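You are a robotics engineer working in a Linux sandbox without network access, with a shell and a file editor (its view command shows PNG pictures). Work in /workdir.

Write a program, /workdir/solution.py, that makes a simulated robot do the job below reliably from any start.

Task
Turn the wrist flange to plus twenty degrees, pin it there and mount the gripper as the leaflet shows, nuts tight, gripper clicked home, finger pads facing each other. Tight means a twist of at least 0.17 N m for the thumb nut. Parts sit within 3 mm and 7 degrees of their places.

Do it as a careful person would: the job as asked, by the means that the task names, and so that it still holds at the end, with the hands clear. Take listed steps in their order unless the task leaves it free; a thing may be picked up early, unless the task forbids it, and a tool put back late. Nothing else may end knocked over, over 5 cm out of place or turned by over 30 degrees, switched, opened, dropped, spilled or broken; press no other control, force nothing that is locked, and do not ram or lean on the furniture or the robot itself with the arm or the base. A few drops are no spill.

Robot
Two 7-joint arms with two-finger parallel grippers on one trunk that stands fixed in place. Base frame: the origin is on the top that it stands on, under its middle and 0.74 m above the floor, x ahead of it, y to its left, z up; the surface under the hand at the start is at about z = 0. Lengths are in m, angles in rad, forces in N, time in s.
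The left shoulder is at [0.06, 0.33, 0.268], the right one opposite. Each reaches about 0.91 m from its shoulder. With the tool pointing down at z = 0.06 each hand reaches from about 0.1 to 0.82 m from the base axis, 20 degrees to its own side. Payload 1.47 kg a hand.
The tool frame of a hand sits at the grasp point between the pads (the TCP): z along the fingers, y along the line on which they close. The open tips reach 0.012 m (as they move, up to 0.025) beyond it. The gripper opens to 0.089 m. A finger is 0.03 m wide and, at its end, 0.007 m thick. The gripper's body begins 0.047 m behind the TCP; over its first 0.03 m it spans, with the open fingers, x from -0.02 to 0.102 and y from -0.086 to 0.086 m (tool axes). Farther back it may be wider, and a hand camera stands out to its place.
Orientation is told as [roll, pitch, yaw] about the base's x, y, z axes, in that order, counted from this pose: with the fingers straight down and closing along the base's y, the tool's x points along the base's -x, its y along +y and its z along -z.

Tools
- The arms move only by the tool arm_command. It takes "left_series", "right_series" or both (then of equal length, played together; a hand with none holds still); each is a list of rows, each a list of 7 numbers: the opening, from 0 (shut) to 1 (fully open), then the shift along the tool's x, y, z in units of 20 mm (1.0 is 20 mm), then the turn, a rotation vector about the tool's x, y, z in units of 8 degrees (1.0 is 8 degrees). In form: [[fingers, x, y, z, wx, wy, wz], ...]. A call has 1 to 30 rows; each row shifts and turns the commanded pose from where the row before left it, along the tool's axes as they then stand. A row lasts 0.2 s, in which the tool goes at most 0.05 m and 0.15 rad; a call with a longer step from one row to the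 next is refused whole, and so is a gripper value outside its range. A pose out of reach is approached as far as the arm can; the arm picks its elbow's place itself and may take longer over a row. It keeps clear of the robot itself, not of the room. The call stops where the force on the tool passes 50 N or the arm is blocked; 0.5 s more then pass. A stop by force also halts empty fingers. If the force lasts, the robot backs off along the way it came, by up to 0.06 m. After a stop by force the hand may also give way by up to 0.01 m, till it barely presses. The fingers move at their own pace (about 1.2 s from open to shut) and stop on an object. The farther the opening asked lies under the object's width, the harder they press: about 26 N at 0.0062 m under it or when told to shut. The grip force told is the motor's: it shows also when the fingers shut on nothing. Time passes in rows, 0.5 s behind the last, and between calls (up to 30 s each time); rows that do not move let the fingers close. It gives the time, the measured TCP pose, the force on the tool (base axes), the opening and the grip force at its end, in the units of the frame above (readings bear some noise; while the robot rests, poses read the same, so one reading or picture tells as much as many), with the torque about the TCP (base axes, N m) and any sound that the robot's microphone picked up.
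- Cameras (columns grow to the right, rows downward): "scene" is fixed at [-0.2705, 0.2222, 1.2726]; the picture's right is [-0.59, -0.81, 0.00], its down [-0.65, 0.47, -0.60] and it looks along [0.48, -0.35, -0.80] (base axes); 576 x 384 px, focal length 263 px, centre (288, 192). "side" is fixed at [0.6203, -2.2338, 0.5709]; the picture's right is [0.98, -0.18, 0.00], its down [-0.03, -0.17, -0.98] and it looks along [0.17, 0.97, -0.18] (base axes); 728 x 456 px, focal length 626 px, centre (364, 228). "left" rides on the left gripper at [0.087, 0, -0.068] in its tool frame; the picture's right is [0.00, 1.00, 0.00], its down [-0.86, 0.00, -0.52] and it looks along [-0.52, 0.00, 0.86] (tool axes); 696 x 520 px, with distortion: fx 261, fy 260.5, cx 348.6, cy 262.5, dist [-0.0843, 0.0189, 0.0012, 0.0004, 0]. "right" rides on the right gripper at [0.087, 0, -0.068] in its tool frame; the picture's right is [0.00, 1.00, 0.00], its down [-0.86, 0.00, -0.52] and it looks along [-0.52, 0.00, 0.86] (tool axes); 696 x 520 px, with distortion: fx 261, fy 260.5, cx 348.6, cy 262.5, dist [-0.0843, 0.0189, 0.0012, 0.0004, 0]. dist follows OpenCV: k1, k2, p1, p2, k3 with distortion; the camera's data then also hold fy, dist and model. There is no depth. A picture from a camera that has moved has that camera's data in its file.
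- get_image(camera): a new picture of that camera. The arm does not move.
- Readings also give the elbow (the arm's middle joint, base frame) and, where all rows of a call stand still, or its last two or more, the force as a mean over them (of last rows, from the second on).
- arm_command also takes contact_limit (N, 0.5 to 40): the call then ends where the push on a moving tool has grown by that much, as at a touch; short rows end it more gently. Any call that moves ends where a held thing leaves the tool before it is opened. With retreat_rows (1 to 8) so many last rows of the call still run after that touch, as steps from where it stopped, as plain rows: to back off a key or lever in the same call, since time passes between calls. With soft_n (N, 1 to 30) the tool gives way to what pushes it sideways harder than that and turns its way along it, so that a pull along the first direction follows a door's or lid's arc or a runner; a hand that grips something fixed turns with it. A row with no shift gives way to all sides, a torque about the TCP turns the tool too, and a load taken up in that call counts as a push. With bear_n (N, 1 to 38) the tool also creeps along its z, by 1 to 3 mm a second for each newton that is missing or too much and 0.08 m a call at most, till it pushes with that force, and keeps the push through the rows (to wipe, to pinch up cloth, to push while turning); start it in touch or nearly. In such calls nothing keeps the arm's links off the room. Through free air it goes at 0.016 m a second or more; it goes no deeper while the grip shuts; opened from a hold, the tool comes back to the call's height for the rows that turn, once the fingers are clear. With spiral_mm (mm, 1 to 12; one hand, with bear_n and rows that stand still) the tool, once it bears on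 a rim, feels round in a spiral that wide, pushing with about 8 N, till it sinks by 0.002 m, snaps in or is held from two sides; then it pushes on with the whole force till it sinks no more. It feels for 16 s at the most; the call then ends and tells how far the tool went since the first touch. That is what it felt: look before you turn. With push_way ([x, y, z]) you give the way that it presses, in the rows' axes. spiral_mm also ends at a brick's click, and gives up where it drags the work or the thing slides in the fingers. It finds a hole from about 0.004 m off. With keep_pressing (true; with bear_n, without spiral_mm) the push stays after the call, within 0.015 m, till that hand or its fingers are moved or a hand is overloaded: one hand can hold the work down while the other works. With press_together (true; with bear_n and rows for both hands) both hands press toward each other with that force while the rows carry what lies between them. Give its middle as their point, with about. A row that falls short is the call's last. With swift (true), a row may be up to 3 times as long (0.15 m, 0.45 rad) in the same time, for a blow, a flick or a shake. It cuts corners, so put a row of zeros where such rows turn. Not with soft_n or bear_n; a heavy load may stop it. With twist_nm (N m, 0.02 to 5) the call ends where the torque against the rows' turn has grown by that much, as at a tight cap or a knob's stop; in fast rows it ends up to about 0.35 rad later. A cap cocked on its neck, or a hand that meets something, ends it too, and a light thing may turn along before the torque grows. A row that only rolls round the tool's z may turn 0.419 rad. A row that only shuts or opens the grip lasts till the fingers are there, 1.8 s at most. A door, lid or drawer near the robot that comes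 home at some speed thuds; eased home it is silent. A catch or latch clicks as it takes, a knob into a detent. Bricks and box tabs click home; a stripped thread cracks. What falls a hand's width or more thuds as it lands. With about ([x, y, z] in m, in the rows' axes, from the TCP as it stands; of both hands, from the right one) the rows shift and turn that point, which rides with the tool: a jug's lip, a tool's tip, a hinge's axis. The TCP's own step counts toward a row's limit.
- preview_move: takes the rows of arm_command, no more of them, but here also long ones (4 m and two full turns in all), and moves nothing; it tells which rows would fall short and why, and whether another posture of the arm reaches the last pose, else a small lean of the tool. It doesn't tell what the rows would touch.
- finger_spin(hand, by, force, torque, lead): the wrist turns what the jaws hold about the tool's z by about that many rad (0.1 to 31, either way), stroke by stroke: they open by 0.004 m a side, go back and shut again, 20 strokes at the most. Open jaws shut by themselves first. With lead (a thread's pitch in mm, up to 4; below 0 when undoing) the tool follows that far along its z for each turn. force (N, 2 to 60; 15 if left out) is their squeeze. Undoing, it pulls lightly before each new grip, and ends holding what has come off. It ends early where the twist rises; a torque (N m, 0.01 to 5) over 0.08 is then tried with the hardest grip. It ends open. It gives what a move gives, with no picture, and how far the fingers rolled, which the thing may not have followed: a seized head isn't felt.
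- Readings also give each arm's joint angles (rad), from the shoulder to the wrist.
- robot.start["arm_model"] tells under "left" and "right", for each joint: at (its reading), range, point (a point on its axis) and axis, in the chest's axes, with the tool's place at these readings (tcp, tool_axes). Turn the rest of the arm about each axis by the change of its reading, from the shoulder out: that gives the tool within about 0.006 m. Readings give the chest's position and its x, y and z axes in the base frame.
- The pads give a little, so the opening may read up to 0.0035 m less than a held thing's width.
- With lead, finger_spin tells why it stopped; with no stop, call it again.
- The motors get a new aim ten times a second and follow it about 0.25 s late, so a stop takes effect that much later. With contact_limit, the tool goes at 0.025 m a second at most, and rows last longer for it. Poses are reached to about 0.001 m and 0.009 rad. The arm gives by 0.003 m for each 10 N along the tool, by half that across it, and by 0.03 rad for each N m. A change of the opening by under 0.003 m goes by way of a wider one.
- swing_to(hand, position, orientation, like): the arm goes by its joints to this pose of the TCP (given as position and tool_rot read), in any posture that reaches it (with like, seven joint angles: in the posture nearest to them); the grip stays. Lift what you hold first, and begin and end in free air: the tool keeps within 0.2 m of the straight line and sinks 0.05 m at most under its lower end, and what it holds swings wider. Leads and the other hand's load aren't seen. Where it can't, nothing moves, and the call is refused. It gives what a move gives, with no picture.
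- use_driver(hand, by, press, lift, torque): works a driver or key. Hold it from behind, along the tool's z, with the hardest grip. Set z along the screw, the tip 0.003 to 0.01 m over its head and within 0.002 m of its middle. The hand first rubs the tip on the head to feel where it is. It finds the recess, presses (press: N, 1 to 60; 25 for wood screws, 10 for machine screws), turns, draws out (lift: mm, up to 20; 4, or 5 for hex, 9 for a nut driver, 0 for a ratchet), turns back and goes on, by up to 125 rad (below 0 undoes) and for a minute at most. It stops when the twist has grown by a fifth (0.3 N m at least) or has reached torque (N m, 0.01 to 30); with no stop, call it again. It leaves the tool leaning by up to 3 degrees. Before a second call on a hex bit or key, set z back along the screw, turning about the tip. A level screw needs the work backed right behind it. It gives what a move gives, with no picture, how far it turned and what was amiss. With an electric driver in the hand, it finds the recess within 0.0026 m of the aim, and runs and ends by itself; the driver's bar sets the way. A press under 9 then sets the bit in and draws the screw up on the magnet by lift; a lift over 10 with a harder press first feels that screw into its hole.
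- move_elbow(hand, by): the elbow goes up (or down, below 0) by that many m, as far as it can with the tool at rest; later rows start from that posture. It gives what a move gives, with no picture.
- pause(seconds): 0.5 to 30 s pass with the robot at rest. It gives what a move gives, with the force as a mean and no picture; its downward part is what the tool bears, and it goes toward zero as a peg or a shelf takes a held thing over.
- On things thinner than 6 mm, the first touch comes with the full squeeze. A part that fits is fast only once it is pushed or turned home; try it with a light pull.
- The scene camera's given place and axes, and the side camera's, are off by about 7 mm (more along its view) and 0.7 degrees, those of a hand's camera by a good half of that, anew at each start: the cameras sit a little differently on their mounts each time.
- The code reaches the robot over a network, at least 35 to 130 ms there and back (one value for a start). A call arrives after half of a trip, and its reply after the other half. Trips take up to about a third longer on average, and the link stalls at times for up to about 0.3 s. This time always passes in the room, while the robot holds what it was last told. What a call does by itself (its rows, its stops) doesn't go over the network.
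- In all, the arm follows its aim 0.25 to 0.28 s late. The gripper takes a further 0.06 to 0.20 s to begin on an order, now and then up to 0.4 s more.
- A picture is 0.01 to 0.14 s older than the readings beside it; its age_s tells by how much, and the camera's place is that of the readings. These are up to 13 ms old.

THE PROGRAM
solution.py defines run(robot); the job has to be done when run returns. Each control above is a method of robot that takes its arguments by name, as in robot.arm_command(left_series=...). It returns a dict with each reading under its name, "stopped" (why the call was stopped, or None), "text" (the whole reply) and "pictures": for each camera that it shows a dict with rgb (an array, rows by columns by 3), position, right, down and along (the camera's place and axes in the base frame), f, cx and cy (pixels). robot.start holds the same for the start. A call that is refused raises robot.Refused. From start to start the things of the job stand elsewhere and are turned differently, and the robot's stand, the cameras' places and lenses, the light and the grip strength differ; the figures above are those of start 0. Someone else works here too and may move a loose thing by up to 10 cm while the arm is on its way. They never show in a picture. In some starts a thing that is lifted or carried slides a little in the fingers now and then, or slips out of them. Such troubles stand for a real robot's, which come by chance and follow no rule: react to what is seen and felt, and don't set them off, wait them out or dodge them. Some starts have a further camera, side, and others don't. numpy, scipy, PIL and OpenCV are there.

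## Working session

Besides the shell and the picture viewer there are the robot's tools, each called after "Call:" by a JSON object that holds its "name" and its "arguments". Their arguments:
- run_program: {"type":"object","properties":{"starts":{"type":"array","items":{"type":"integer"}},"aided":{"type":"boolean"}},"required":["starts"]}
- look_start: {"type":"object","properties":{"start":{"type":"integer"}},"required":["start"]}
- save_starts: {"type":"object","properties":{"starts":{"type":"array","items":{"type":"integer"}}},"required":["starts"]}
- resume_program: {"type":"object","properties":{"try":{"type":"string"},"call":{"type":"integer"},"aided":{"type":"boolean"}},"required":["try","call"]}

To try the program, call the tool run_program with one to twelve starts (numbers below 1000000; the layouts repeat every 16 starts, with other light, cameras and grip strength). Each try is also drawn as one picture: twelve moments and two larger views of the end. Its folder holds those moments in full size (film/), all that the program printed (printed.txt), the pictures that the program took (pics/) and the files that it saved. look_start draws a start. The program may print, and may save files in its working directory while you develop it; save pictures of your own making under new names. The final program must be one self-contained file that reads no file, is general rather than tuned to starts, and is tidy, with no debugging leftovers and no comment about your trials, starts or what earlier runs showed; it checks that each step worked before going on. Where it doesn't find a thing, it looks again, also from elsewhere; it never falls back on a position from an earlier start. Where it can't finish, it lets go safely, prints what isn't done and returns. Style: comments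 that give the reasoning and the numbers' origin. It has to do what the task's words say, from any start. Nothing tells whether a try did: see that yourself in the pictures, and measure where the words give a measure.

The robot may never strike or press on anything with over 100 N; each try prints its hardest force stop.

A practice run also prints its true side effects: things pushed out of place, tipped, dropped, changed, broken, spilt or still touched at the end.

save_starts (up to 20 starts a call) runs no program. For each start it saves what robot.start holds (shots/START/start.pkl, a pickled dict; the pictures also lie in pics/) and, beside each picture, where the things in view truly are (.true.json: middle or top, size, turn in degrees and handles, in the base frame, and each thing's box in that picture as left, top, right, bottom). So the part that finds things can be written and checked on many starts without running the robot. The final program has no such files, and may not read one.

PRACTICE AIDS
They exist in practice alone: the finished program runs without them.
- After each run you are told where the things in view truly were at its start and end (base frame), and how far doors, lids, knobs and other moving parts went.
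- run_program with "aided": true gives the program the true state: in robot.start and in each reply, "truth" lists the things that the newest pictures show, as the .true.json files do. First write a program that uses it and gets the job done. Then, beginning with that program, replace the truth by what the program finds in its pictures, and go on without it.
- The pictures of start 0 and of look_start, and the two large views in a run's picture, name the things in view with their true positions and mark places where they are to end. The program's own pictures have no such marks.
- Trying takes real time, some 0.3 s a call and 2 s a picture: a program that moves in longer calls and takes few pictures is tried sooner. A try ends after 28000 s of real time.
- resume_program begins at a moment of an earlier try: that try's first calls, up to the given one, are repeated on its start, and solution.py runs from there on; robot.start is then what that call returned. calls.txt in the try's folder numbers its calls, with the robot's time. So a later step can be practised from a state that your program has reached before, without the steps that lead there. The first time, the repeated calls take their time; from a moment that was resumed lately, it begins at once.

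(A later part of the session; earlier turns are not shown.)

```bash
cd /workdir && cat src/30_view.py src/40_find.py
```

```text
# --------------------------------------------------------------------------------------------
# Pictures, and fitting shapes to their edges
# --------------------------------------------------------------------------------------------

def sample(image, pixels):
    """Bilinear values of an image at an array of (column, row) places."""
    flat = pixels.reshape(-1, 2).astype(np.float32)
    rows = -(-len(flat) // 1024)                # remap takes no map longer than 32767 a side
    grid = np.zeros((max(rows, 1) * 1024, 2), np.float32)
    grid[:len(flat)] = flat
    values = cv2.remap(image, grid.reshape(-1, 1024, 2), None, cv2.INTER_LINEAR,
                       borderMode=cv2.BORDER_REPLICATE)
    return values.reshape(len(grid), -1)[:len(flat)].reshape(pixels.shape[:-1] + image.shape[2:])


class Mount:
    """A hand camera's place on its tool: as the robot tells it, and how far that is off."""

    def __init__(self):
        self.readings = []
        self.told = np.eye(4)
        self.error = np.eye(4)

    def note(self, camera_in_tool):
        """The tool's angles read noisier than the camera's, so their relation is averaged."""
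        self.readings.append(camera_in_tool)
        self.told = np.mean(self.readings, 0)
        self.told[:3, :3] = Rotation.from_matrix(self.told[:3, :3]).as_matrix()


class View:
    """One picture of a hand camera."""

    def __init__(self, picture, mount, tool, opening):
        self.mount, self.opening = mount, opening
        axes = np.c_[picture["right"], picture["down"], picture["along"]]
        self.told = motion(picture["position"], Rotation.from_matrix(axes).as_rotvec())
        mount.note(inverse(tool) @ self.told)
        self.focal = np.array([picture["f"], picture.get("fy", picture["f"])])
        self.centre = np.array([picture["cx"], picture["cy"]]) - 0.5      # counted from pixel middles
        self.distortion = picture.get("dist", np.zeros(5))
        self.raw = np.asarray(picture["rgb"], np.uint8)
        self.size = np.array(self.raw.shape[1::-1])
        self.hand = hand_outline(opening)

    @property
    def camera(self):
        return self.told @ self.mount.error

    @property
    def tool(self):
        return self.told @ inverse(self.mount.told)

    def pixels(self, local):
        """Where points given in the camera's axes show (OpenCV's lens model)."""
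        k1, k2, p1, p2, k3 = self.distortion
        depth = np.maximum(local[..., 2], 1e-3)
        x, y = local[..., 0] / depth, local[..., 1] / depth
        r2 = x * x + y * y
        gain = 1 + r2 * (k1 + r2 * (k2 + r2 * k3))
        return np.stack([x * gain + 2 * p1 * x * y + p2 * (r2 + 2 * x * x),
                         y * gain + 2 * p2 * x * y + p1 * (r2 + 2 * y * y)], -1) * self.focal + self.centre

    def project(self, points):
        return self.pixels(apply(inverse(self.camera), points))

    def sees(self, points, blockers=(), margin=1.5 * MM):
        """Which points lie in the picture, behind neither the hand nor a (shape, pose) given."""
        at = self.project(points)
        seen = ((at > 4) & (at < self.size - 5)).all(-1)
        for shape, T in [(self.hand, self.tool), *blockers]:
            back = inverse(T)
            seen[seen] = ~shape.hides(apply(back, points[seen]), apply(back, self.camera[:3, 3]), margin)
        return seen


@functools.lru_cache(maxsize=14)
def slopes(view):
    """First and second derivatives of a picture. The root evens out dark and bright edges."""
    tone = cv2.GaussianBlur(np.sqrt(view.raw.astype(np.float32) + 30) * 24, (0, 0), 0.8)
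    across, down = (cv2.Sobel(tone, -1, *order) / 8 for order in ((1, 0), (0, 1)))
    grey = tone.mean(2)
    return across, down, np.dstack([cv2.Sobel(grey, -1, *o) / 4 for o in ((2, 0), (1, 1), (0, 2))])


def edge_strength(view, pixels, normals, looks):
    """How clearly the picture shows, at each pixel, an edge that runs square to its normal."""
    across, down, bends = slopes(view)
    nx, ny = normals[..., :1], normals[..., 1:]
    gx, gy = sample(across, pixels), sample(down, pixels)
    strength = (norm(gx * nx + gy * ny) - 0.5 * norm(gy * nx - gx * ny)) / math.sqrt(3)
    if (looks > STEP).any():
        bend = (sample(bends, pixels) * np.concatenate([nx * nx, 2 * nx * ny, ny * ny], -1)).sum(-1)
        strength = np.where(looks == DARK_LINE, bend, np.where(looks == BRIGHT_LINE, -bend, strength))
    return strength


def edges_in_view(view, shape, T, blockers=()):
    """A posed shape's visible edge points: in its own axes, as pixels, their normals and looks."""
    points, directions, looks = shape.edges_seen_from(apply(inverse(T), view.camera[:3, 3]))
    seen = view.sees(apply(T, points), blockers)
    points, directions = points[seen], directions[seen]
    pixels = view.project(apply(T, points))
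    along = unit(view.project(apply(T, points + 0.1 * MM * directions)) - pixels)
    return points, pixels, along[:, ::-1] * (1, -1), looks[seen]


FAINT_EDGE = 2.0    # grey levels per pixel: above the grain, below a steel edge against the table


def nearest_edges(view, pixels, normals, looks, reach):
    """Offset along each normal to the likeliest edge within reach, and a trust from 0 to 1."""
    steps = np.arange(-reach - 0.5, reach + 0.75, 0.5)
    profile = edge_strength(view, pixels[:, None] + steps[:, None] * normals[:, None],
                            normals[:, None], looks[:, None])
    before, here, after = profile[:, :-2], profile[:, 1:-1], profile[:, 2:]
    peaks = np.where((here >= before) & (here > after), np.maximum(here - FAINT_EDGE / 2, 0), 0)
    best = np.arange(len(pixels)), (np.sqrt(peaks) * np.exp(-(steps[1:-1] / reach) ** 2)).argmax(1)
    curve = np.minimum(before[best] - 2 * here[best] + after[best], -1e-6)
    offsets = steps[1:-1][best[1]] + np.clip(0.25 * (before[best] - after[best]) / curve, -0.5, 0.5)
    return offsets, peaks[best] ** 2 / (peaks[best] ** 2 + FAINT_EDGE ** 2)


def fit(scene, spread, reaches=(6, 4, 3, 2, 1.5, 1.5)):
    """Fit parameters to picture edges by robust Gauss-Newton steps with a shrinking search.

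    scene(x) lists (view, shape, pose, blockers); x starts at zero and is expected within
    spread of it. Returns x and the share of the shapes' visible edges that the pictures confirm.
    """
    spread = np.asarray(spread, float)
    x, support = np.zeros(len(spread)), 0.0
    for reach in reaches:
        matches, offsets, trusts = [], [], []
        for view, shape, T, blockers in scene(x):
            points, pixels, normals, looks = edges_in_view(view, shape, T, blockers)
            offset, trust = nearest_edges(view, pixels, normals, looks, reach)
            matches.append((points, pixels, normals))
            offsets.append(offset)
            trusts.append(trust)
        offsets, trusts = np.concatenate(offsets), np.concatenate(trusts)
        if len(offsets) < 12:
            return x, 0.0
        jacobian = np.array([
            np.concatenate([((view.project(apply(T, points)) - pixels) * normals).sum(1)
                            for (view, _, T, _), (points, pixels, normals) in zip(scene(x + nudge), matches)])
            for nudge in np.diag(spread) * 0.01]).T / 0.01
        step = np.zeros(len(x))
        for _ in range(6):
            weights = trusts / (1 + ((offsets - jacobian @ step) / (0.3 * reach)) ** 2)
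            step = np.linalg.solve((jacobian.T * weights) @ jacobian + np.eye(len(x)),
                                   (jacobian.T * weights) @ offsets - x / spread)
        x = x + step * spread
        support = np.mean(trusts * np.exp(-(offsets - jacobian @ step) ** 2 / 2))
    scene(x)
    return x, float(support)



# --------------------------------------------------------------------------------------------
# Finding things
# --------------------------------------------------------------------------------------------

CELL = 4 * MM
# The table within the arms' reach, as a grid of points.
GROUND = np.stack(np.meshgrid(np.arange(-0.07, 0.68, CELL), np.arange(-0.6, 0.6, CELL), 0, indexing="ij"), -1)[:, :, 0]


def tints(view):
    """How much bluer, greener and lighter than the table each pixel is, as logarithms.
    Measuring against the table takes out the camera's exposure and colour cast."""
    red, green, blue = cv2.split(np.log(cv2.GaussianBlur(view.raw.astype(np.float32), (0, 0), 0.8) + 15))
    tint = np.dstack([blue - red, green - (red + blue) / 2, (red + green + blue) / 3])
    points = GROUND[::4, ::4].reshape(-1, 3)
    table = sample(tint, view.project(points[view.sees(points)]))
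    # Of all large faces in view the table is the bluest: paper, steel and floor are warmer.
    return tint - np.median(table[table[:, 0] > np.percentile(table[:, 0], 85) - 0.12], 0)


def shows(colour, tint):
    """From 0 to 1, how well tints pass for a colour; "any" stands for all but the table's."""
    blue, green, light = np.moveaxis(tint, -1, 0)
    hue = green / np.maximum(-blue, 0.1)    # about -0.35 for red, -0.05 for orange, 0.2 for brass
    if colour == "red":
        return ramp(-blue, 0.35, 0.65) * ramp(-hue, 0.16, 0.26)
    if colour == "orange":
        return ramp(-blue, 0.45, 0.75) * ramp(hue, -0.26, -0.16) * ramp(hue, 0.24, 0.1)
    if colour == "blue":
        return ramp(blue, 0.15, 0.35)
    if colour == "black":
        return ramp(-light, 0.1, 0.55) * ramp(abs(blue + 0.15), 0.5, 0.3)
    foreign = np.max([ramp(abs(blue), 0.07, 0.18), ramp(abs(green), 0.05, 0.12),
                      ramp(-light, 0.4, 0.7), ramp(light, 0.28, 0.45)], 0)
    if colour == "brass":                   # its glare is nearly white
        return np.maximum(ramp(-blue, 0.33, 0.55) * ramp(hue, 0.02, 0.1), 0.6 * foreign * ramp(light, 0.15, 0.4))
    if colour == "paper":
        return ramp(-blue, 0.12, 0.25) * ramp(light, -0.3, -0.1)
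    if colour in ("steel", "shiny"):
        grey = foreign * ramp(abs(blue + 0.2), 0.35, 0.22)
        return grey * ramp(light, -0.9, -0.45) if colour == "steel" else grey
    return foreign


def likeness(shape, T, views, blockers, reach=1.5):
    """From 0 to 1, how well the pictures show the shape at that pose, by colours and by edges.
    None if it lies out of their sight."""
    colours, edges = [], []
    for view in views:
        points, paint, facing = shape.skin_seen_from(apply(inverse(T), view.camera[:3, 3]))
        weights = facing * view.sees(apply(T, points), blockers)
        if weights.sum() > 0.4 * facing.sum():
            tint = sample(tints(view), view.project(apply(T, points)))
            colours.append(sum(shows(colour, tint[paint == colour]) @ weights[paint == colour]
                               for colour in set(paint)) / weights.sum())
            offsets, trusts = nearest_edges(view, *edges_in_view(view, shape, T, blockers)[1:], reach)
            edges += list(trusts * np.exp(-(offsets / reach) ** 2))
    return math.sqrt(np.mean(colours) * np.mean(edges)) if edges else None


def slide_to_edges(shape, T, views, blockers, reaches=(5, 4, 3, 2, 1.5, 1.5), turn=10 * DEG):
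    """The pose, shifted and turned on what it rests on, that the pictures' edges confirm best."""
    middle = apply(T, shape.corners.mean(0))

    def moved(x):
        return about(middle, pose(x[0], x[1], 0, x[2])) @ T

    x, _ = fit(lambda x: [(view, shape, moved(x), blockers) for view in views], [5 * MM, 5 * MM, turn], reaches)
    return moved(x)


def plan_view(views, height, colour, blockers):
    """A map of the level at that height: how consistently the pictures show each cell in the
    colour, and as something other than the table. Only what truly lies there does so in all."""
    points = GROUND + (0, 0, height)
    totals = np.zeros((3, *GROUND.shape[:2]), np.float32)
    for view in views:
        coarse = points[::2, ::2]
        seen = view.sees(coarse.reshape(-1, 3), blockers, 4 * MM).reshape(coarse.shape[:2])
        seen = ndimage.minimum_filter(seen.repeat(2, 0).repeat(2, 1), 2, origin=-1)[:len(points), :points.shape[1]]
        tint = sample(tints(view), view.project(points[seen]))
        totals[:, seen] += [shows("any", tint), shows(colour, tint), np.ones(len(tint))]
    occupied, coloured = totals[:2] / (totals[2] + 0.7)
    return occupied ** 2 * coloured


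def edge_maps(view):
    """For eight directions, whether an edge runs that way within a pixel or two (0 to 255)."""
    across, down, _ = slopes(view)
    maps = []
    for angle in np.arange(8) * math.pi / 8:
        c, s = math.cos(angle), math.sin(angle)
        strength = np.maximum(norm(across * c + down * s) - norm(down * c - across * s), 0)
        maps.append(cv2.GaussianBlur(255 * strength ** 2 / (strength ** 2 + 12 * FAINT_EDGE ** 2), (0, 0), 1))
    return np.array(maps, np.uint8)


def rough_likeness(shape, T, shifts, views):
    """A quick likeness, from a few points of the shape, for each of many level shifts of it."""
    colours, edges = np.zeros((2, len(shifts)))
    for view in views:
        def shifted(points):
            at = view.project(apply(T, points)[:, None] + np.eye(3, k=-1) * MM)
            return at[:, :1] + shifts / MM @ (at[:, 1:] - at[:, :1])

        eye = apply(inverse(T), view.camera[:3, 3])
        points, paint, facing = (a[::len(a) // 50 + 1] for a in shape.skin_seen_from(eye))
        tint = sample(tints(view), shifted(points))
        colours += sum(facing[paint == c] @ shows(c, tint[paint == c]) for c in set(paint)) / facing.sum()
        points, directions, _ = (a[::len(a) // 70 + 1] for a in shape.edges_seen_from(eye))
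        along = view.project(apply(T, points + MM * directions)) - view.project(apply(T, points))
        sector = np.round(np.arctan2(along[:, :1], -along[:, 1:]) * 8 / math.pi).astype(int) % 8
        at = np.clip(shifted(points) + 0.5, 0, view.size - 1).astype(int)
        edges += edge_maps(view)[sector, at[..., 1], at[..., 0]].mean(0)
    return colours * edges


def best_pose(kind, rest, place, views, blockers):
    """The likeliest pose, with its likeness, of a thing whose key point is near the place."""
    views = sorted((view for view in views if view.sees(place[None], blockers)[0]),
                   key=lambda view: norm(view.camera[:3, 3] - place))[:6]
    centred = pose(*-apply(rest, kind.key_point)[:2]) @ rest
    radius = norm(apply(centred, kind.shape.corners)[:, :2]).max()
    span = np.arange(-8, 9) * min(3 * MM, radius / 7)
    shifts = np.array(list(itertools.product(span, span)))
    # Turns that move the rim by 6 mm at most; a round thing on its end needs only one.
    symmetry = kind.symmetry if abs(rest[2, 2]) > 0.999 else 1
    guesses = []
    for yaw in np.arange(0, 2 * math.pi / symmetry, min(6 * MM / radius, 15 * DEG)) if symmetry else [0.0]:
        T = pose(*place[:2], 0, yaw) @ centred
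        scores = rough_likeness(kind.shape, T, shifts, views)
        guesses.append((scores.max(), pose(*shifts[scores.argmax()]) @ T))
    poses = [slide_to_edges(kind.shape, T, views, blockers) for _, T in sorted(guesses, key=first)[-3:] if views]
    return max([(0, rest)] + [(likeness(kind.shape, T, views, blockers) or 0, T) for T in poses], key=first)


def candidates(kind, rest, views, blockers, count):
    """Yields (likeness, pose) for the few blobs in the plan view that suit the kind best."""
    height = apply(rest, kind.key_point)[2]
    blobs = plan_view(views, height, kind.key[0], blockers)
    floor = GROUND + (0, 0, apply(rest, kind.shape.corners)[:, 2].min() + 10 * MM)
    for shape, T in blockers:
        blobs[shape.contains(apply(inverse(T), floor), 8 * MM)] = 0
    # Streaks and patches longer than the thing, such as the table's rim, are taken off.
    size = 2 * norm(kind.shape.corners - kind.key_point).max()
    cells = round(size / CELL)
    blobs = cv2.GaussianBlur(blobs, (0, 0), 1.2)
    blobs = np.minimum(ndimage.white_tophat(blobs, (1, cells)), ndimage.white_tophat(blobs, (cells, 1)))
    for _ in range(count):
        if blobs.max() < 0.05:
            return
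        near = norm(GROUND - GROUND.reshape(-1, 3)[blobs.argmax()]) < 0.8 * size
        own = ndimage.binary_propagation(blobs == blobs.max(), mask=near & (blobs > 0.5 * blobs.max()))
        yield best_pose(kind, rest, GROUND[own].mean(0) + (0, 0, height), views, blockers)
        blobs[ndimage.binary_dilation(own, iterations=3)] = 0


# A thing's own likeness is 0.6 to 0.9, that of clutter mostly under 0.5, of the bare table under 0.3.
DOUBTFUL, LIKELY, CERTAIN = 0.35, 0.5, 0.68


def search(kind, rests, views, blockers):
    """(likeness, pose) of one thing of the kind that lies in one of the given ways; no pose if none does."""
    best = (LIKELY, None)
    for rest in rests:
        for found in candidates(kind, rest, views, blockers, 4):
            log("  candidate", kind.name, found[0], found[1][:3, 3] / MM, yaw_of(found[1]) / DEG, found[1][2, 2])
            best = max(best, found, key=first)
            if best[0] > CERTAIN:
                return best
    return best


def find_easel(views, blockers):
    """The easel's pose, from the straight edge, as long as it is wide, where its paper begins."""
    paper = np.sqrt(plan_view(views, 4 * MM, "paper", blockers))
    span = np.arange(-60, 61) * CELL
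    patch = np.stack(np.meshgrid(span, span, 0, indexing="ij"), -1)[:, :, 0]
    guesses = []
    for yaw in np.arange(-60, 61) * DEG:
        x, y, _ = np.moveaxis(apply(pose(yaw=-yaw), patch), -1, 0)
        step = cv2.filter2D(paper, -1, np.clip(x / CELL, -1, 1) * np.exp(-(x / 0.02) ** 2) * (abs(y) < 0.21))
        guesses.append((step.max(), pose(*GROUND.reshape(-1, 3)[step.argmax()], yaw)))
    return slide_to_edges(EASEL, max(guesses, key=first)[1], views, blockers, (8, 5, 3), 2 * DEG)
```

```bash
cd /workdir && cat src/50_arm.py src/60_bench.py
```

```text
# --------------------------------------------------------------------------------------------
# One arm
# --------------------------------------------------------------------------------------------

FULL_OPENING = 0.089
DOWN = np.diag([-1.0, 1.0, -1.0, 1.0])      # the tool with the fingers straight down, yaw 0
WRIST = (0, 0, -0.25)                       # the wrist joint in the tool's axes, from the arm model
SHOULDERS = {"left": np.array([0.06, 0.33]), "right": np.array([0.06, -0.33])}
TRAVEL_HEIGHT = 0.30                        # a held part then passes over the finished work (0.22 m)


class Setback(Exception):
    """A step did not work out this time."""


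def tool_pose(position, yaw):
    """The tool pointing straight down."""
    return pose(*position, yaw) @ DOWN


def aloft(T, height=TRAVEL_HEIGHT):
    return raised(T, max(0.0, height - T[2, 3]))


class Arm:
    def __init__(self, robot, side, heard):
        self.robot, self.side, self.state = robot, side, robot.start
        self.sign = 1 if side == "left" else -1
        self.shoulder = SHOULDERS[side]
        self.mount = Mount()
        self.heard = heard                  # all sounds so far, a list that both arms add to
        self.load = None                    # the plan by which it holds a part
        self.aim = self.tool                # the commanded pose, which the rows build on
        self.fingers = min(1.0, self.opening / FULL_OPENING)

    @property
    def tool(self):
        turn = Rotation.from_euler("xyz", self.state[f"{self.side}_tool_rot"]).as_rotvec()
        return motion(self.state[f"{self.side}_position"], turn) @ DOWN

    @property
    def opening(self):
        return self.state[f"{self.side}_gripper_width"]

    @property
    def force(self):
        return np.array(self.state[f"{self.side}_force"])

    @property
    def joints(self):
        return np.array(self.state[f"{self.side}_joint angles"])

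    def look(self):
        picture = self.robot.get_image(camera=self.side)["pictures"][self.side]
        return View(picture, self.mount, self.tool, self.opening)

    def posture(self, T):
        """The wrist's bearing and distance from the shoulder, and the hand's twist. The twist is
        about the last joint's angle: zero with the camera outermost, at its stop near a half turn."""
        out = apply(T, WRIST)[:2] - self.shoulder
        bearing = math.atan2(out[1], out[0])
        return np.array([bearing, norm(out), wrap(yaw_of(T @ DOWN) + math.pi - bearing)])

    def over(self, position, twist):
        """The tool pointing down at that position, with that twist."""
        return tool_pose(position, self.posture(tool_pose(position, 0))[0] + math.pi + twist)

    def arc(self, start, end):
        """Waypoints that lead the wrist round the shoulder, and the twist not across its stop."""
        before, after = self.posture(start), self.posture(end)
        leans = [turn_between(tool_pose((0, 0, 0), yaw_of(T @ DOWN)), T) for T in (start, end)]
        count = math.ceil(max(*abs(after - before)[[0, 2]] / (0.5, 1.5), norm(leans[1] - leans[0]) / 0.6) + 1e-9)
        path = []
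        for share in np.arange(1, count) / count:
            bearing, distance, twist = before + share * (after - before)
            T = tool_pose((0, 0, start[2, 3] + share * (end[2, 3] - start[2, 3])), twist + bearing - math.pi)
            T = T @ motion(turn=leans[0] + share * (leans[1] - leans[0]))
            T[:2, 3] = self.shoulder + apply(pose(yaw=bearing), (distance, 0, 0))[:2] - apply(T, WRIST)[:2]
            path.append(T)
        return path + [end]

    def route(self, start, end):
        """Straight up, across over everything, straight down."""
        return [aloft(start), *self.arc(aloft(start), aloft(end)), end]

    def steps(self, path, stride, turn):
        """The path from the present aim on, cut into steps of at most that length and angle."""
        poses = [self.aim]
        for goal in path:
            here = poses[-1]
            shift, rotation = goal[:3, 3] - here[:3, 3], turn_between(here, goal)
            count = max(1, math.ceil(norm(shift) / stride), math.ceil(norm(rotation) / turn))
            poses += [motion(shift * share) @ here @ motion(turn=rotation * share)
                      for share in np.arange(1, count + 1) / count]
        return poses

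    def series(self, poses):
        """The rows that lead through the poses, in arm_command's units of 20 mm and 8 degrees."""
        rows = [[self.fingers, *((inverse(A) @ B)[:3, 3] / 0.02).tolist(), *(turn_between(A, B) / (8 * DEG)).tolist()]
                for A, B in itertools.pairwise(poses)]
        return {f"{self.side}_series": rows}

    def reaches(self, path):
        try:
            reply = self.robot.preview_move(**self.series(self.steps(path, 4.0, 4.0)))
        except self.robot.Refused:
            log("preview refused")
            return False
        log("preview", reply["text"][:160])
        return "fall short" not in reply["text"]

    def call(self, control, **arguments):
        self.state = control(**arguments)
        self.heard += re.findall(r"\w+", " ".join(re.findall(r"heard: (.*)", self.state["text"])))
        return self.state

    def follow(self, path, stride=0.04, turn=0.14, **options):
        """Run through the waypoints. False if the arm was stopped or fell short."""
        poses = self.steps(path, stride, turn)
        for begin in range(0, len(poses) - 1, 30):
            piece = poses[begin:begin + 31]
            reply = self.call(self.robot.arm_command, **self.series(piece), **options)
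            if reply["stopped"] or "out of reach" in reply["text"]:
                # After a touch the aim stays on the path, as far along as the tool got.
                tool = self.tool
                got = min(self.steps(piece, stride / 20, turn / 20), key=lambda T: separation(T, tool))
                self.aim = got if separation(got, tool) < 4 * MM else tool
                return False
            self.aim = piece[-1]
        return True

    def move(self, path, **options):
        if not self.follow(path, **options):
            raise Setback(f"the {self.side} arm was stopped on its way")

    def travel(self, target):
        self.move(self.route(self.aim, target))

    def approach(self, target):
        """Go to a pose close by, making good on the way most of what the arm is off its aim."""
        off_aim = (inverse(self.aim) @ self.tool)[:3, 3], turn_between(self.aim, self.tool)
        self.aim = self.aim @ motion(0.7 * off_aim[0], 0.7 * off_aim[1])
        self.move([target], stride=0.01)

    def push(self, depth, force, stride=1.5 * MM):
        """Go down (or up, below zero) by that much at most. True if that force was met on the way."""
        return not self.follow([raised(self.aim, -depth)], stride=stride, contact_limit=force)

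    def feel_in(self, force):
        """Let the robot feel for the hole under the held part and push it in. True if it went in."""
        down = (-self.aim[2, :3]).tolist()
        reply = self.call(self.robot.arm_command, **self.series([self.aim] * 4),
                          bear_n=force, spiral_mm=4, push_way=down)
        self.aim = motion((self.tool - self.aim)[:3, 3]) @ self.aim
        return "it sank" in reply["text"]

    def relax(self):
        """Take the strain out of the arm, which gives 0.3 mm a newton along the tool, half that across."""
        for _ in range(2):
            if norm(self.force) > 4:
                self.follow([self.aim @ motion(self.force @ self.aim[:3, :3] * (0.15, 0.15, 0.3) * MM)])

    def set_opening(self, width):
        self.fingers = float(np.clip(width / FULL_OPENING, 0, 1))
        self.follow([self.aim])

    def unwind(self):
        """Rise and turn the hand away from its stop, where its pose does not tell which way it is wound."""
        above = aloft(self.aim)
        self.move([above, above @ motion(turn=(0, 0, 0.2 * self.sign * self.joints[-1]))])

    def straighten(self):
        """Rise, and untwist the upper arm if it has wound up: its first and third joints can turn
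        against each other with the tool at rest, till one of them is at its stop."""
        self.follow([aloft(self.aim)])
        if abs(self.joints[2]) > 1.2:
            self.follow([aloft(self.aim, TRAVEL_HEIGHT + 0.06)])      # a swing may sink by 0.05 m
            bearing, _, twist = self.posture(self.aim)
            like = [-self.sign * bearing, -0.3, 0, 2.1, 0, 1.3, self.sign * twist]
            log("straighten", self.side, self.joints)
            self.call(self.robot.swing_to, hand=self.side, position=self.aim[:3, 3].tolist(),
                      orientation=Rotation.from_matrix((self.aim @ DOWN)[:3, :3]).as_euler("xyz").tolist(),
                      like=[float(angle) for angle in like])
            log("straightened", self.joints, (self.tool - self.aim)[:3, 3] / MM)

    def park(self):
        """Go out to its own side, where the arm leaves the other one the whole table."""
        rest = self.over(apply(pose(*self.shoulder, TRAVEL_HEIGHT, self.sign * 65 * DEG), (0.36, 0, 0)), 0)
        if separation(self.aim, rest) > 0.07:
            self.straighten()
            self.travel(rest)


# --------------------------------------------------------------------------------------------
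# What is where
# --------------------------------------------------------------------------------------------

UPRIGHT = np.eye(4)
STOCK = {PLATE: 1, GRIPPER: 1, BLOCK: 1, PIN: 1, NUT: 2, FINGER: 2, DOWEL: 1}    # the plainest first
LEDGES = np.array([110, 95, 121, 8]) * MM       # flange, dial, mounted plate, the stand's foot
MIN_CLEARANCE = 1 * MM


@dataclass(eq=False)
class Thing:
    kind: Kind
    pose: np.ndarray
    seat: np.ndarray = None     # where it sits on the flange, once it does

    @property
    def level(self):
        """The height of what it rests on."""
        return apply(self.pose, self.kind.shape.corners)[:, 2].min()


class Room:
    """What a hand has to keep clear of."""

    def __init__(self, blockers):
        trunk, *others = [apply(T, cloud(STAND_HULL if shape is STAND else shape)) for shape, T in blockers]
        self.things = np.concatenate(others)
        self.points = np.r_[trunk, self.things]

    def strain(self, arm, tool, opening, berth=MIN_CLEARANCE):
        """How awkward a pose of the hand is; infinite if it is out of the question."""
        _, distance, twist = arm.posture(tool)
        cramp = min(norm(apply(tool, WRIST)[:2] - shoulder) for shoulder in SHOULDERS.values())
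        # The limits are those that preview_move shows; the tool never points upward.
        if cramp < 0.17 or distance > 0.66 or abs(twist) > 2.9 or tool[2, 2] > 0.1:
            return math.inf
        if lowest(tool, hand_boxes(opening)) < MIN_CLEARANCE:
            return math.inf
        room = clearance(tool, opening, self.points)
        if room < berth or self.meets_wrist(tool):
            return math.inf
        return (8 * MM / room + distance + 40 * max(0, 0.21 - cramp) + 10 * max(0, distance - 0.5)
                + 0.1 * abs(twist) + 3 * max(0, abs(twist) - 2.4) + 1.5 * math.acos(max(-1, min(1, -tool[2, 2]))))

    def meets_wrist(self, tool):
        """The wrist's housing stands out by 0.12 m, to whichever side the arm happens to put it."""
        local = apply(inverse(tool), self.things) - WRIST
        return ((abs(local[:, 2]) < 0.05) & (norm(local[:, :2]) < 0.12)).any()


class Bench:
    """The two arms, and what their cameras have found out about the table."""

    def __init__(self, robot):
        self.heard = []
        self.arms = [Arm(robot, side, self.heard) for side in SHOULDERS]
        self.stand = self.easel = None
        self.stand_for = {}     # each arm's own measure of the stand; they differ by under 1 mm
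        self.angle = 0.0
        self.things = []
        self.surveys = 0

    def use(self, arm):
        """One arm works at a time, with the other out of the way. It comes first in the list."""
        for other in self.arms:
            if other is not arm:
                other.park()
        self.arms.sort(key=lambda other: other is not arm)
        return arm

    def flange(self, arm=None):
        return self.stand_for.get(arm, self.stand) @ pose(yaw=self.angle)

    def loose(self, kind=None):
        return [t for t in self.things if t.seat is None and kind in (None, t.kind)]

    def missing(self):
        return [kind for kind, count in STOCK.items() for _ in range(count - sum(t.kind is kind for t in self.things))]

    def blockers(self, but=None):
        """All that is known, as (shape, pose), beginning with the robot's own trunk."""
        placed = [(TRUNK, UPRIGHT)]
        if self.easel is not None:
            placed += [(EASEL, self.easel)]
        if self.stand is not None:
            placed += [(STAND, self.stand), (FLANGE, self.flange())]
        return placed + [(t.kind.shape, t.pose) for t in self.things if t is not but]

    def survey(self, arm):
        """Pictures from above that cover the arm's half of the table; each time from new places."""
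        self.use(arm).fingers = 1.0
        arm.straighten()
        detour = apply(pose(yaw=2.4 * self.surveys), (0.03 * (self.surveys > 1), 0, 0))
        self.surveys += 1
        views = []
        for x, y, yaw in ((0.33, 0.42, 180), (0.34, 0.22, 180), (0.34, 0.05, 160), (0.19, 0.13, 95)):
            T = tool_pose(detour + (x, arm.sign * y, TRAVEL_HEIGHT), arm.sign * yaw * DEG)
            if arm.follow(arm.route(arm.aim, T)):
                views.append(arm.look())
        return views

    def find_stand(self, views):
        _, flange = search(DISC, [UPRIGHT], views, self.blockers())
        if flange is None:
            raise Setback("the wrist flange was not found")
        self.angle = max(np.arange(-45, 46, 2.5) * DEG,
                         key=lambda a: likeness(STAND, flange @ pose(yaw=-a), views, [(FLANGE, flange)], 3) or 0)
        self.stand = flange @ pose(yaw=-self.angle)

    def calibrate(self, arm, views):
        """Fit the camera's true place on the hand together with the stand's pose. Close pictures
        from all round fix the camera's offset, and the given distant ones fix its angles."""
        for twist, back, height in ((-120, 20, 180), (-60, 50, 170), (0, 0, 190), (60, 50, 170), (120, 20, 180)):
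            T = arm.over((*self.stand[:2, 3], height * MM), twist * DEG) @ pose(-back * MM)
            arm.move(arm.route(arm.aim, T) if twist == -120 else arm.arc(arm.aim, T))
            views.append(arm.look())

        def scene(x):
            arm.mount.error = motion(x[:3], x[3:6])
            stand = self.stand @ pose(x[6], x[7], 0, x[8])
            flange = stand @ pose(yaw=self.angle + x[9])
            return [term for view in views
                    for term in ((view, STAND, stand, [(FLANGE, flange)]), (view, FLANGE, flange, []))]

        spread = [4 * MM, 4 * MM, 6 * MM] + [0.4 * DEG] * 3 + [5 * MM, 5 * MM, 3 * DEG, 3 * DEG]
        x, support = fit(scene, spread, (16, 16, 12, 12, 9, 6, 4, 3, 2, 1.5, 1.5))
        log("calib", arm.side, x[:3] / MM, x[3:6] / DEG, (self.stand @ pose(x[6], x[7]))[:2, 3] / MM, (yaw_of(self.stand) + x[8]) / DEG, (self.angle + x[9]) / DEG, support)
        if support < 0.6:       # a true fit confirms about 0.8 of the edges
            arm.mount.error = np.eye(4)
            raise Setback(f"the {arm.side} camera could not be calibrated on the stand")
        self.stand = self.stand_for[arm] = self.stand @ pose(x[6], x[7], 0, x[8])
        self.angle += x[9]

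    def get_bearings(self):
        """Find the stand, calibrate both cameras on it, then find the easel and the parts."""
        self.stand, views = None, []
        for arm in self.arms:
            arm.unwind()
        for arm in list(self.arms):
            own = self.survey(arm)
            if self.stand is None:
                self.find_stand(own)
            self.calibrate(arm, own)
            views += own
        self.easel = find_easel(views, self.blockers())
        for kind in self.missing():
            self.find(kind, [UPRIGHT], views)

    def find(self, kind, rests, views):
        """Add one more thing of the kind if the pictures show one, and return it."""
        T = self.dowel_in_block(views) if kind is DOWEL else None
        if T is None:
            _, T = search(kind, rests, views, self.blockers())
        if T is None:
            return None
        log("found", kind.name, T[:3, 3] / MM, T[2, :3], "true", off(kind, T))
        self.things.append(Thing(kind, T))
        return self.things[-1]

    def dowel_in_block(self, views):
        """The dowel comes standing 8 mm deep in one of the block's two holes."""
        best = (LIKELY, None)
        for block, x in itertools.product(self.loose(BLOCK), (20 * MM, -20 * MM)):
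            T = block.pose @ pose(x, 0, 22 * MM)
            close = sorted(views, key=lambda view: norm((view.camera - T)[:3, 3]))[:8]
            T = slide_to_edges(DOWEL.shape, T, close, self.blockers(), (2, 1.5))
            best = max(best, (likeness(DOWEL.shape, T, close, self.blockers()) or 0, T), key=first)
        return best[1]

    def confirm(self, thing, views, least):
        """Refine a loose thing's pose from new pictures. If they show it with less than that
        likeness it has been moved, and is forgotten."""
        shape, blockers = thing.kind.shape, self.blockers(thing)
        T = slide_to_edges(shape, thing.pose, views, blockers, turn=thing.kind.yaw_spread(thing.pose))
        score = likeness(shape, T, views, blockers)
        log("confirm", thing.kind.name, (T - thing.pose)[:2, 3] / MM, wrap(yaw_of(T @ inverse(thing.pose))) / DEG, score, "true", off(thing.kind, T))
        if score is None:
            return True
        if score < least:
            self.things.remove(thing)
            return False
        if score > LIKELY:
            thing.pose = T
        return True

    def examine(self, thing):
        """Tell from close pictures, taken from three sides, just how a disturbed thing lies."""
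        kind, place, blockers = thing.kind, apply(thing.pose, thing.kind.key_point), self.blockers(thing)
        room = Room(self.blockers())
        arm = self.use(min(self.arms, key=lambda arm: abs(norm(place[:2] - arm.shoulder) - 0.3)))
        out = place[:2] - arm.shoulder
        spot = arm.shoulder + unit(out) * np.clip(norm(out), 0.24, 0.58)
        arm.fingers, views = 1.0, []
        arm.straighten()
        for twist in (-1.9, 0.0, 1.9):
            T = arm.over((*spot, place[2] + 0.06), twist)
            while T[2, 3] < TRAVEL_HEIGHT and clearance(T, FULL_OPENING, room.points) < 0.015:
                T = raised(T, 0.02)
            if arm.reaches(arm.route(arm.aim, T)) and arm.follow(arm.route(arm.aim, T)):
                views.append(arm.look())
        rests = [raised(rest, thing.level) for rest in kind.rests]
        found = [best_pose(kind, rest, np.r_[place[:2], apply(rest, kind.key_point)[2]], views, blockers) for rest in rests]
        score, thing.pose = max(found, key=first)
        log("examine", kind.name, [round(f[0], 2) for f in found], thing.pose[:3, 3] / MM, thing.pose[2, :3], "true", off(kind, thing.pose))
        if score < LIKELY:
            self.things.remove(thing)

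    def look_again(self):
        """Survey the table anew for what is missing, in whatever way it may lie now."""
        views = [view for arm in list(self.arms) for view in self.survey(arm)]
        for thing in self.loose():
            self.confirm(thing, views, DOUBTFUL)
        for kind in self.missing():
            on_stand = [raised(rest, level) for level in LEDGES for rest in kind.rests]
            thing = self.find(kind, kind.rests, views) or self.find(kind, on_stand, views)
            if thing and kind is not BLOCK:
                self.examine(thing)
```

```bash
cd /workdir && cat src/70_plan.py; cat dev/debug.py; ls dev
```

```text
# --------------------------------------------------------------------------------------------
# Choosing a grip
# --------------------------------------------------------------------------------------------

FINGER_GAP = 6 * MM         # between an open pad and the part
LIFT = 65 * MM              # straight up by this much, a part is above all the loose ones


@dataclass(eq=False)
class Grip:
    tool: np.ndarray        # the tool's pose in the part's axes
    width: float            # of the part between the pads
    opening: float          # of the fingers as they come and go
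    cost: float
    true: bool              # whether the part's pose in the fingers is sure enough to mount it


@dataclass(eq=False)
class Plan:
    thing: Thing
    arm: Arm
    grip: Grip
    end: np.ndarray         # the part's pose at the end
    seat: np.ndarray        # that place on the flange; None if it is on the table

    @property
    def pick(self):
        return self.thing.pose @ self.grip.tool

    @property
    def place(self):
        return self.end @ self.grip.tool


def pad_places(thing, hold, frame, lean, tolerant):
    """Yields (cost, tool, middle of the contact) for a hand that closes along the frame's y,
    leans about that line, and reaches as far down as it may, at several places along the part."""
    face, pads = apply(frame, hold.face), hand_boxes(hold.width * MM)[:1]
    line = frame[:3, 1]
    down = unit(line * line[2] - (0, 0, 1))
    square = motion(face.mean(0))
    square[:3, :3] = np.c_[np.cross(line, down), line, down]
    floor = max(thing.level + 1.5 * MM, face[:, 2].mean() - 16 * MM)
    if frame[2, 2] > 0.99:
        floor = thing.level + hold.floor * MM
    for slide in np.arange(-42, 43, 3) * MM:
        tool = square @ pose(slide) @ motion(turn=(0, lean, 0)) @ pose(z=-pads[0, 5])
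        sink = min(lowest(tool, pads), lowest(tool, pads + np.array([0, 0, 1, 1, 0, 0]) * FINGER_GAP)) - floor
        tool = motion(down * sink / -down[2]) @ tool
        local = apply(inverse(tool), face)
        # Only what lies 1.5 mm inside the pad's edges counts, for the errors in the part's place.
        contact = (abs(local[:, 0]) < 13.5 * MM) & (abs(local[:, 2] - pads[0, 4:].mean()) < 19.5 * MM)
        extent = norm(np.ptp(local[contact], axis=0)) if contact.any() else 0.0
        if extent > (2.5 if tolerant else 3.5) * MM:
            middle = face[contact].mean(0)
            lever = norm((middle - apply(thing.pose, thing.kind.middle))[:2])
            yield 8 * MM / extent + lever / (15 * MM) + abs(local[contact, 0].mean()) / (30 * MM), tool, middle


def grips(thing, tolerant):
    """Yields the grips of a part as it lies. With tolerant, there are also those that hold it
    off the pads' middle or askew, and the hand's angles go in finer steps."""
    kind, back = thing.kind, inverse(thing.pose)
    on_end = abs(thing.pose[2, 2]) > 0.99
    fine = 1 + tolerant
    skews = (0, 15, -15, 30, -30) if tolerant and on_end and kind.symmetry else (0,)
    for hold, yaw in itertools.product(kind.holds, (0, math.pi) if kind.symmetry else kind.turns(24 * fine)):
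        frame = thing.pose @ pose(yaw=hold.yaw + yaw)
        if abs(frame[2, 1]) > (0.45 if kind.symmetry else 0.05):    # the fingers close about level
            continue
        for lean in np.linspace(-60, 60, 8 * fine + 1) * DEG:
            places = sorted(pad_places(thing, hold, frame, lean, tolerant), key=first)
            for (cost, tool, middle), skew in itertools.product(places if tolerant else places[:1], skews):
                span = hold.width / math.cos(skew * DEG) + 2 * min(15, hold.reach) * abs(math.tan(skew * DEG))
                central = norm(apply(back, middle)[:2]) < 8 * MM and lowest(back @ tool, hand_boxes(span * MM)[:1]) > 0
                yield Grip(back @ about(middle, pose(yaw=skew * DEG)) @ tool, hold.width * MM,
                           span * MM + 2 * FINGER_GAP, cost + abs(skew) / 20 + (not hold.true),
                           hold.true and central and not skew)


class Planner:
    """Chooses the arm, the grip and the place for a part."""

    def __init__(self, bench):
        self.bench = bench
        self.failed = []        # (arm, tool) of grips that went wrong; they are tried last

    def choose(self, kind):
        """A plan that brings a loose part to a free seat. A part that is hemmed in or has fallen
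        over may have to be stood on a free spot first, and one that is upside down on its side."""
        things = self.bench.loose(kind)
        if not things:
            raise Setback(f"the {kind.name} was not found")
        for tolerant in (False, True):
            options = []
            for thing in things:
                offered = list(grips(thing, tolerant))
                for arm in self.bench.arms:
                    options += self.options(thing, arm, offered, tolerant)
            plan = self.first_in_reach(options)
            if plan:
                return plan
        raise Setback(f"no grip of the {kind.name} is in reach")

    def options(self, thing, arm, offered, tolerant):
        """(cost, plan) for the handiest distinct grips that suit both the thing and a place for it."""
        room = Room(self.bench.blockers(thing))
        seats, spots = self.seats(arm, thing), self.spots(arm, thing, room) if tolerant else []
        berth = MIN_CLEARANCE if tolerant else 4 * MM
        picks = [(grip.cost + room.strain(arm, thing.pose @ grip.tool, grip.opening, berth), grip) for grip in offered]
        options = []
        for cost, grip in sorted(picks, key=first):
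            pick = thing.pose @ grip.tool
            if cost == math.inf or len(options) == 30:
                break
            if any(separation(pick, plan.pick) < 0.015 and (plan.grip.true or not grip.true) for _, plan in options):
                continue
            cost += 2 * sum(other is arm and separation(pick, T) < 0.03 for other, T in self.failed)
            for ends in (seats if grip.true else [], spots):
                end_cost, end, seat = min([(math.inf, None, None)] + [
                    (extra + room.strain(arm, end @ grip.tool, grip.opening), end, seat) for extra, end, seat in ends], key=first)
                if end is not None:
                    options.append((cost + end_cost, Plan(thing, arm, grip, end, seat)))
                    break
        return options

    def seats(self, arm, thing):
        """The free seats on the flange, as (cost, pose, seat), in every turn that looks the same."""
        bench, kind = self.bench, thing.kind
        return [(0, bench.flange(arm) @ seat @ pose(yaw=turn), seat) for seat in SEATS[kind]
                if not any(t.seat is seat for t in bench.things) for turn in kind.turns(24)]

    @staticmethod
    def spots(arm, thing, room):
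        """Poses on the roomiest spots of the table that are handy for the arm, as (cost, pose, None)."""
        spots = np.array([apply(pose(*arm.shoulder, 0, bearing * DEG), (distance, 0, 0))
                          for bearing in range(-40, 41, 5) for distance in (0.26, 0.30, 0.34)])
        space = np.array([norm(room.points[:, :2] - spot[:2]).min() for spot in spots])
        spot = spots[np.argmax(np.minimum(space, 0.12) - 0.1 * abs(spots[:, 1]) - (abs(spots[:, 1]) > 0.45))]
        rests = [(4, UPRIGHT)]
        if thing.pose[2, 2] < -0.5:
            rests += [(6, rest) for rest in thing.kind.rests if abs(rest[2, 2]) < 0.6]
        return [(cost, pose(*spot, yaw * DEG) @ rest, None) for cost, rest in rests for yaw in range(0, 360, 30)]

    def way_in(self, plan):
        """The hand's way to its grip. Near a column or the easel, a leaning hand has more room if
        it comes along its own axis than straight down."""
        low = raised(plan.pick, LIFT)
        slanting = low @ pose(z=-0.06 - 0.08 * norm(low[:2, 2]))
        points = Room(self.bench.blockers(plan.thing)).points
        high = max(aloft(low, slanting[2, 3]), slanting, key=lambda T: clearance(T, FULL_OPENING, points))
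        return [high, low, plan.pick]

    def first_in_reach(self, options):
        """The cheapest plan that the robot's own preview confirms, or None."""
        options = sorted(options, key=first)
        for _ in range(30):
            if not options:
                break
            cost, plan = options[0]
            arm, way = self.bench.use(plan.arm), self.way_in(plan)
            log("plan", plan.thing.kind.name, len(options), arm.side, cost, "twist", arm.posture(plan.pick)[2], arm.posture(plan.place)[2], "lean", math.acos(-plan.pick[2, 2] * .999999) / DEG, math.acos(-plan.place[2, 2] * .999999) / DEG, "open", plan.grip.opening / MM, plan.grip.cost, plan.seat is not None)
            arm.fingers = plan.grip.opening / FULL_OPENING
            arm.straighten()
            if arm.reaches(arm.route(arm.aim, way[0]) + way[1:] + way[1::-1] + arm.route(way[0], plan.place)):
                return plan
            options = [(cost, other) for cost, other in options if other.arm is not arm
                       or max(separation(other.pick, plan.pick), separation(other.place, plan.place) / 4) > 0.03]
        return None


# ---- development harness ----
import pickle, time
cv2.setNumThreads(1)
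np.set_printoptions(precision=2,suppress=True,linewidth=200)
_D={'truth':{}, 'views':[], 't':0, 'f':None,'n':0}
def log(*a):
    if _D['f'] is None: _D['f']=open('log.txt','w')
    print(f"[{_D['n']} {_D['t']:.0f}s v{len(_D['views'])-1}]",*[round(float(x),2) if isinstance(x,(float,np.floating)) else x for x in a],file=_D['f'],flush=True)
def truth(kind):
    return [(t['centre'],t['yaw'],t['tilt'],t['foot_top_z'][0]) for t in _D['truth'].get(kind.name,[])]
def truth_angle(): return [t['now'] for t in _D['truth'].get('wrist flange',[])]
def off(kind,T,axes=None):
    ts=_D['truth'].get(kind.name,[])
    if not ts: return None
    c=kind.shape.corners; c=apply(T,(c.min(0)+c.max(0))/2); t=min(ts,key=lambda t:norm(t['centre']-c)); d=t['centre']-c
    if axes is not None: d=d@axes[:3,:3]
    return '%s y%.0f t%s'%(np.round(d/MM,1),wrap(t['yaw']-yaw_of(T)/DEG,360/kind.symmetry) if kind.symmetry else 0,t['tilt'])
def _note(r):
    new={}
    for t in r.get('truth') or []: new.setdefault(t['name'],[]).append(t)
    _D['truth'].update(new)
class _Spy:
    def __init__(s,r): s._r=r; s.start=r.start; s.Refused=r.Refused; _note(r.start)
    def __getattr__(s,n):
        def f(**k):
            _D['n']+=1
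            r=getattr(s._r,n)(**k); _note(r); _D['t']=r.get('time',_D['t'])
            if n not in('get_image','preview_move'):
                ex=[l for l in r['text'].split('\n') if not l.startswith(('left_','right_','chest','head pan','time','stops so','left joints allow','right joints allow')) and 'changed by as much' not in l]
                if ex: log('   >',n,' | '.join(ex)[:500])
            return r
        return f
_vi=View.__init__
def _vinit(s,picture,mount,tool,opening):
    _vi(s,picture,mount,tool,opening); s.no=len(_D['views'])
    _D['views'].append(dict(cam={k:v for k,v in picture.items() if k!='rgb'},png=cv2.imencode('.png',picture['rgb'][:,:,::-1])[1],mount=mount,tool=tool,opening=opening,truth=dict(_D['truth']),call=_D['n']))
View.__init__=_vinit
_run=run
def run(robot):
    t0=time.time();c0=time.process_time()
    try: _run(_Spy(robot))
    finally:
        ms=[]
        for v in _D['views']:
            if v['mount'] not in ms: ms.append(v['mount'])
            v['error']=v['mount'].error; v['mount']=ms.index(v['mount'])
        pickle.dump(_D['views'],open('views.pk','wb')); log('real',time.time()-t0,'cpu',time.process_time()-c0)
def peek(arm):
    if _D['truth']: arm.look()
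    return ''
aid.py
base.py
debug.py
geo.py
lib.py
mont.py
only_survey.py
probe.py
probe2.py
right0.pk
sift.py
```

```bash
cd /workdir && awk -F'[][ ]' '$2>=212' runs/014_start26/log.txt | grep -vE 'preview|confirm|candidate' | cut -c1-230; echo; awk -F'[][ ]' '$2>=268' runs/014_start24/log.txt | grep -vE 'preview|confirm|candidate' | cut -c1-230
```

```text
[212 677s v52] in hand  [ 1.3 -0.5  0.2] y-1 t0
[216 684s v53] in hand  [ 0.1 -0.9 -0.1] y0 t0 [ 0.54 -0.27  0.41  2.35  0.12  1.04 -0.34]
[218 686s v53]   gap air gripper [ 0.35  0.06 24.9 ] [ 0.5  0.5 -3.1] [] true [ 0.7 -1.7 25. ] y0 t0 held [ 0.4 -1.8  0.1] y0 t0
[219 690s v53]    > arm_command heard: snap
[219 690s v53]   gap air gripper [-0.05  0.66 -0.2 ] [-0.8 -1.8 -4. ] ['snap'] true [ 0.7 -0.7  0. ] y0 t0 held [ 0.7 -1.4  0.2] y0 t0
[221 693s v53]   gap air gripper [-0.05  0.66 -0.2 ] [ 0.4 -0.4 -2.7] ['snap'] true [ 0.7 -0.7  0. ] y0 t0 held [ 0.7 -1.4  0.2] y0 t0
[221 693s v53] pull True -0.0
[228 702s v55] angle 20.48 [0.11 0.  ] 0.9 true [20.6]
[228 702s v55] inspect air gripper [-0.01 -0.65  0.54] 0.09 0.76 true [ 0.7 -0.7  0. ] y0 t0
[230 709s v55] plan gripper finger 31 right 1.99 twist 0.76 -0.66 lean 0.08 0.08 open 30.0 0.33 True
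[239 722s v57] gripped 18.2 18.0 [ 0.  -1.4 -0.4] [-0.71 -0.17 -0.5 ] [-0.2  -0.35 -0.18  3.06 -0.15  0.44 -0.69]
[240 722s v58] in hand  [1.  0.7 0. ] y-0 t0
[244 729s v59] in hand  [1.1 0.7 0.1] y0 t0 [ 0.06 -0.46  0.85  2.27  0.36  1.2   0.36]
[246 731s v59]   gap gripper finger [ 0.45  0.12 15.7 ] [-0.2 -0.1 -0.5] ['snap'] true [ 2.   0.4 15.8] y0 t0 held [1.6 0.3 0.1] y0 t0
[247 733s v59]   gap gripper finger [ 0.85 -0.28  9.8 ] [ 0.1 -1.2  0.5] ['snap'] true [2.  0.4 9.8] y0 t0 held [1.2 0.7 0. ] y0 t0
[248 738s v59]    > arm_command the right tool went since the first touch: [-0.0023, -0.0014, -0.0099] | stopped in row 3 (right hand): it sank and bears again, or is held from two sides; the commanded pose is now the measured one
[249 740s v59]   gap gripper finger [-1.15 -1.08 -0.2 ] [-0.1  0.3  0.8] ['snap'] true [ 0.  -0.6 -0.2] y0 t0 held [1.2 0.5 0. ] y0 t0
[249 740s v59] pressed -0.0
[255 749s v61] angle 20.17 [-0.12 -0.02] 0.93 true [20.3]
[255 749s v61] inspect gripper finger [-0.18 -0.75  1.03] 1.03 0.81 true [ 0.  -0.6 -0.2] y0 t0
[255 749s v61] plan gripper finger 13 right 2.27 twist -1.94 -0.62 lean 0.08 0.08 open 30.0 0.33 True
[265 765s v63] gripped 18.2 18.0 [ 0.2 -0.3  0.4] [ 0.36 -0.19  0.3 ] [-1.33 -0.2   1.97  2.6   0.4   0.49  1.7 ]
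[266 765s v64] in hand  [ 0.2 -0.5 -0. ] y0 t0
[270 772s v65] in hand  [ 1.  -0.1 -0.2] y-0 t0 [ 0.07 -0.28  0.83  2.18  0.22  1.16  0.44]
[272 774s v65]   gap gripper finger [-0.22 -0.17 15.6 ] [0.1 0.1 1.3] ['snap'] true [ 0.5  0.5 15.8] y-0 t0 held [0.7 0.7 0.2] y-0 t0
[273 778s v65]   gap gripper finger [-0.42 -1.37 -0.1 ] [ 0.3 -0.2  0.7] ['snap'] true [ 0.5 -0.5 -0.2] y-0 t0 held [ 1.   0.8 -0.1] y-0 t0
[274 779s v65]    > arm_command heard: pop
[274 779s v65]   gap gripper finger [-0.22 -0.87 -0.2 ] [-0.5 -1.   0.9] ['snap', 'pop'] true [ 0.5 -0.5 -0.2] y-0 t0 held [ 0.8  0.3 -0. ] y-0 t0
[274 779s v65] pressed -0.0
[280 788s v67] angle 20.36 [-0.07 -0.01] 0.95 true [20.3]
[280 788s v67] inspect gripper finger [ 0.25 -0.34  1.03] 1.09 0.83 true [ 0.5 -0.5 -0.2] y-0 t0
[282 795s v67] DONE False ['snap', 'pop']
[282 795s v67] real 970.59 cpu 48.4

[270 799s v63] gripped 18.1 18.0 [ 0.2 -0.1 -0.1] [ 1.11  0.34 -0.03] [ 0.91 -0.74 -0.64  3.16 -0.76  0.97 -0.29]
[271 799s v64] in hand  [-0.2  0.7 -0. ] y-0 t0
[275 807s v65] in hand  [-0.6  0.   0.1] y0 t0 [ 1.93 -0.59 -0.56  2.47 -0.6   1.13 -1.83]
[277 809s v65]   gap gripper finger [ 0.21  0.12 16.1 ] [ 0.  -0.4 -0.3] ['snap'] true [-0.3 -0.4 15.8] y0 t0 held [-0.6 -0.5 -0.3] y0 t0
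[278 811s v65]    > arm_command heard: pop
[278 811s v65]   gap gripper finger [ 0.51 -0.08  8.2 ] [0.5 0.  0.6] ['snap', 'pop'] true [-0.3 -0.4  8.8] y0 t0 held [-0.9 -0.3  0.6] y0 t0
[279 813s v65]    > arm_command the right tool went since the first touch: [0.0004, 0.0001, 0.0001] | heard: snap | stopped in row 3 (right hand): it sank and bears again, or is held from two sides; the commanded pose is now the m
[280 815s v65]   gap gripper finger [0.71 0.22 0.  ] [ 1.8 -0.5  1.3] ['pop', 'snap'] true [-0.3 -0.4 -0.2] y0 t0 held [-1.  -0.6 -0.2] y0 t0
[280 815s v65] pressed 0.0
[286 824s v67] angle 20.52 [-0.02  0.27] 0.92 true [20.5]
[286 824s v67] inspect gripper finger [-0.59 -0.04  0.81] -1.62 0.8 true [-0.3 -0.4 -0.2] y0 t0
[288 831s v67] DONE True ['snap', 'pop', 'snap']
[288 831s v67] real 1042.63 cpu 55.29
```

```bash
cd /workdir && grep -l 'heard: pop' runs/*/log.txt; grep -h 'heard' runs/01[0-4]*/log.txt | sed 's/.*heard/heard/' | cut -c1-60 | sort | uniq -c; ls runs/014_start26; cat runs/014_start26/printed.txt | head
```

```text
runs/009_start2/log.txt
runs/011_start21/log.txt
runs/014_start24/log.txt
runs/014_start26/log.txt
      3 heard: pop
      6 heard: snap
      1 heard: snap | stopped in row 3 (left hand): it sank and bear
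      4 heard: snap | stopped in row 3 (right hand): it sank and bea
calls.txt
film
film.png
log.txt
pics
printed.txt
solution.py
views.pk
```

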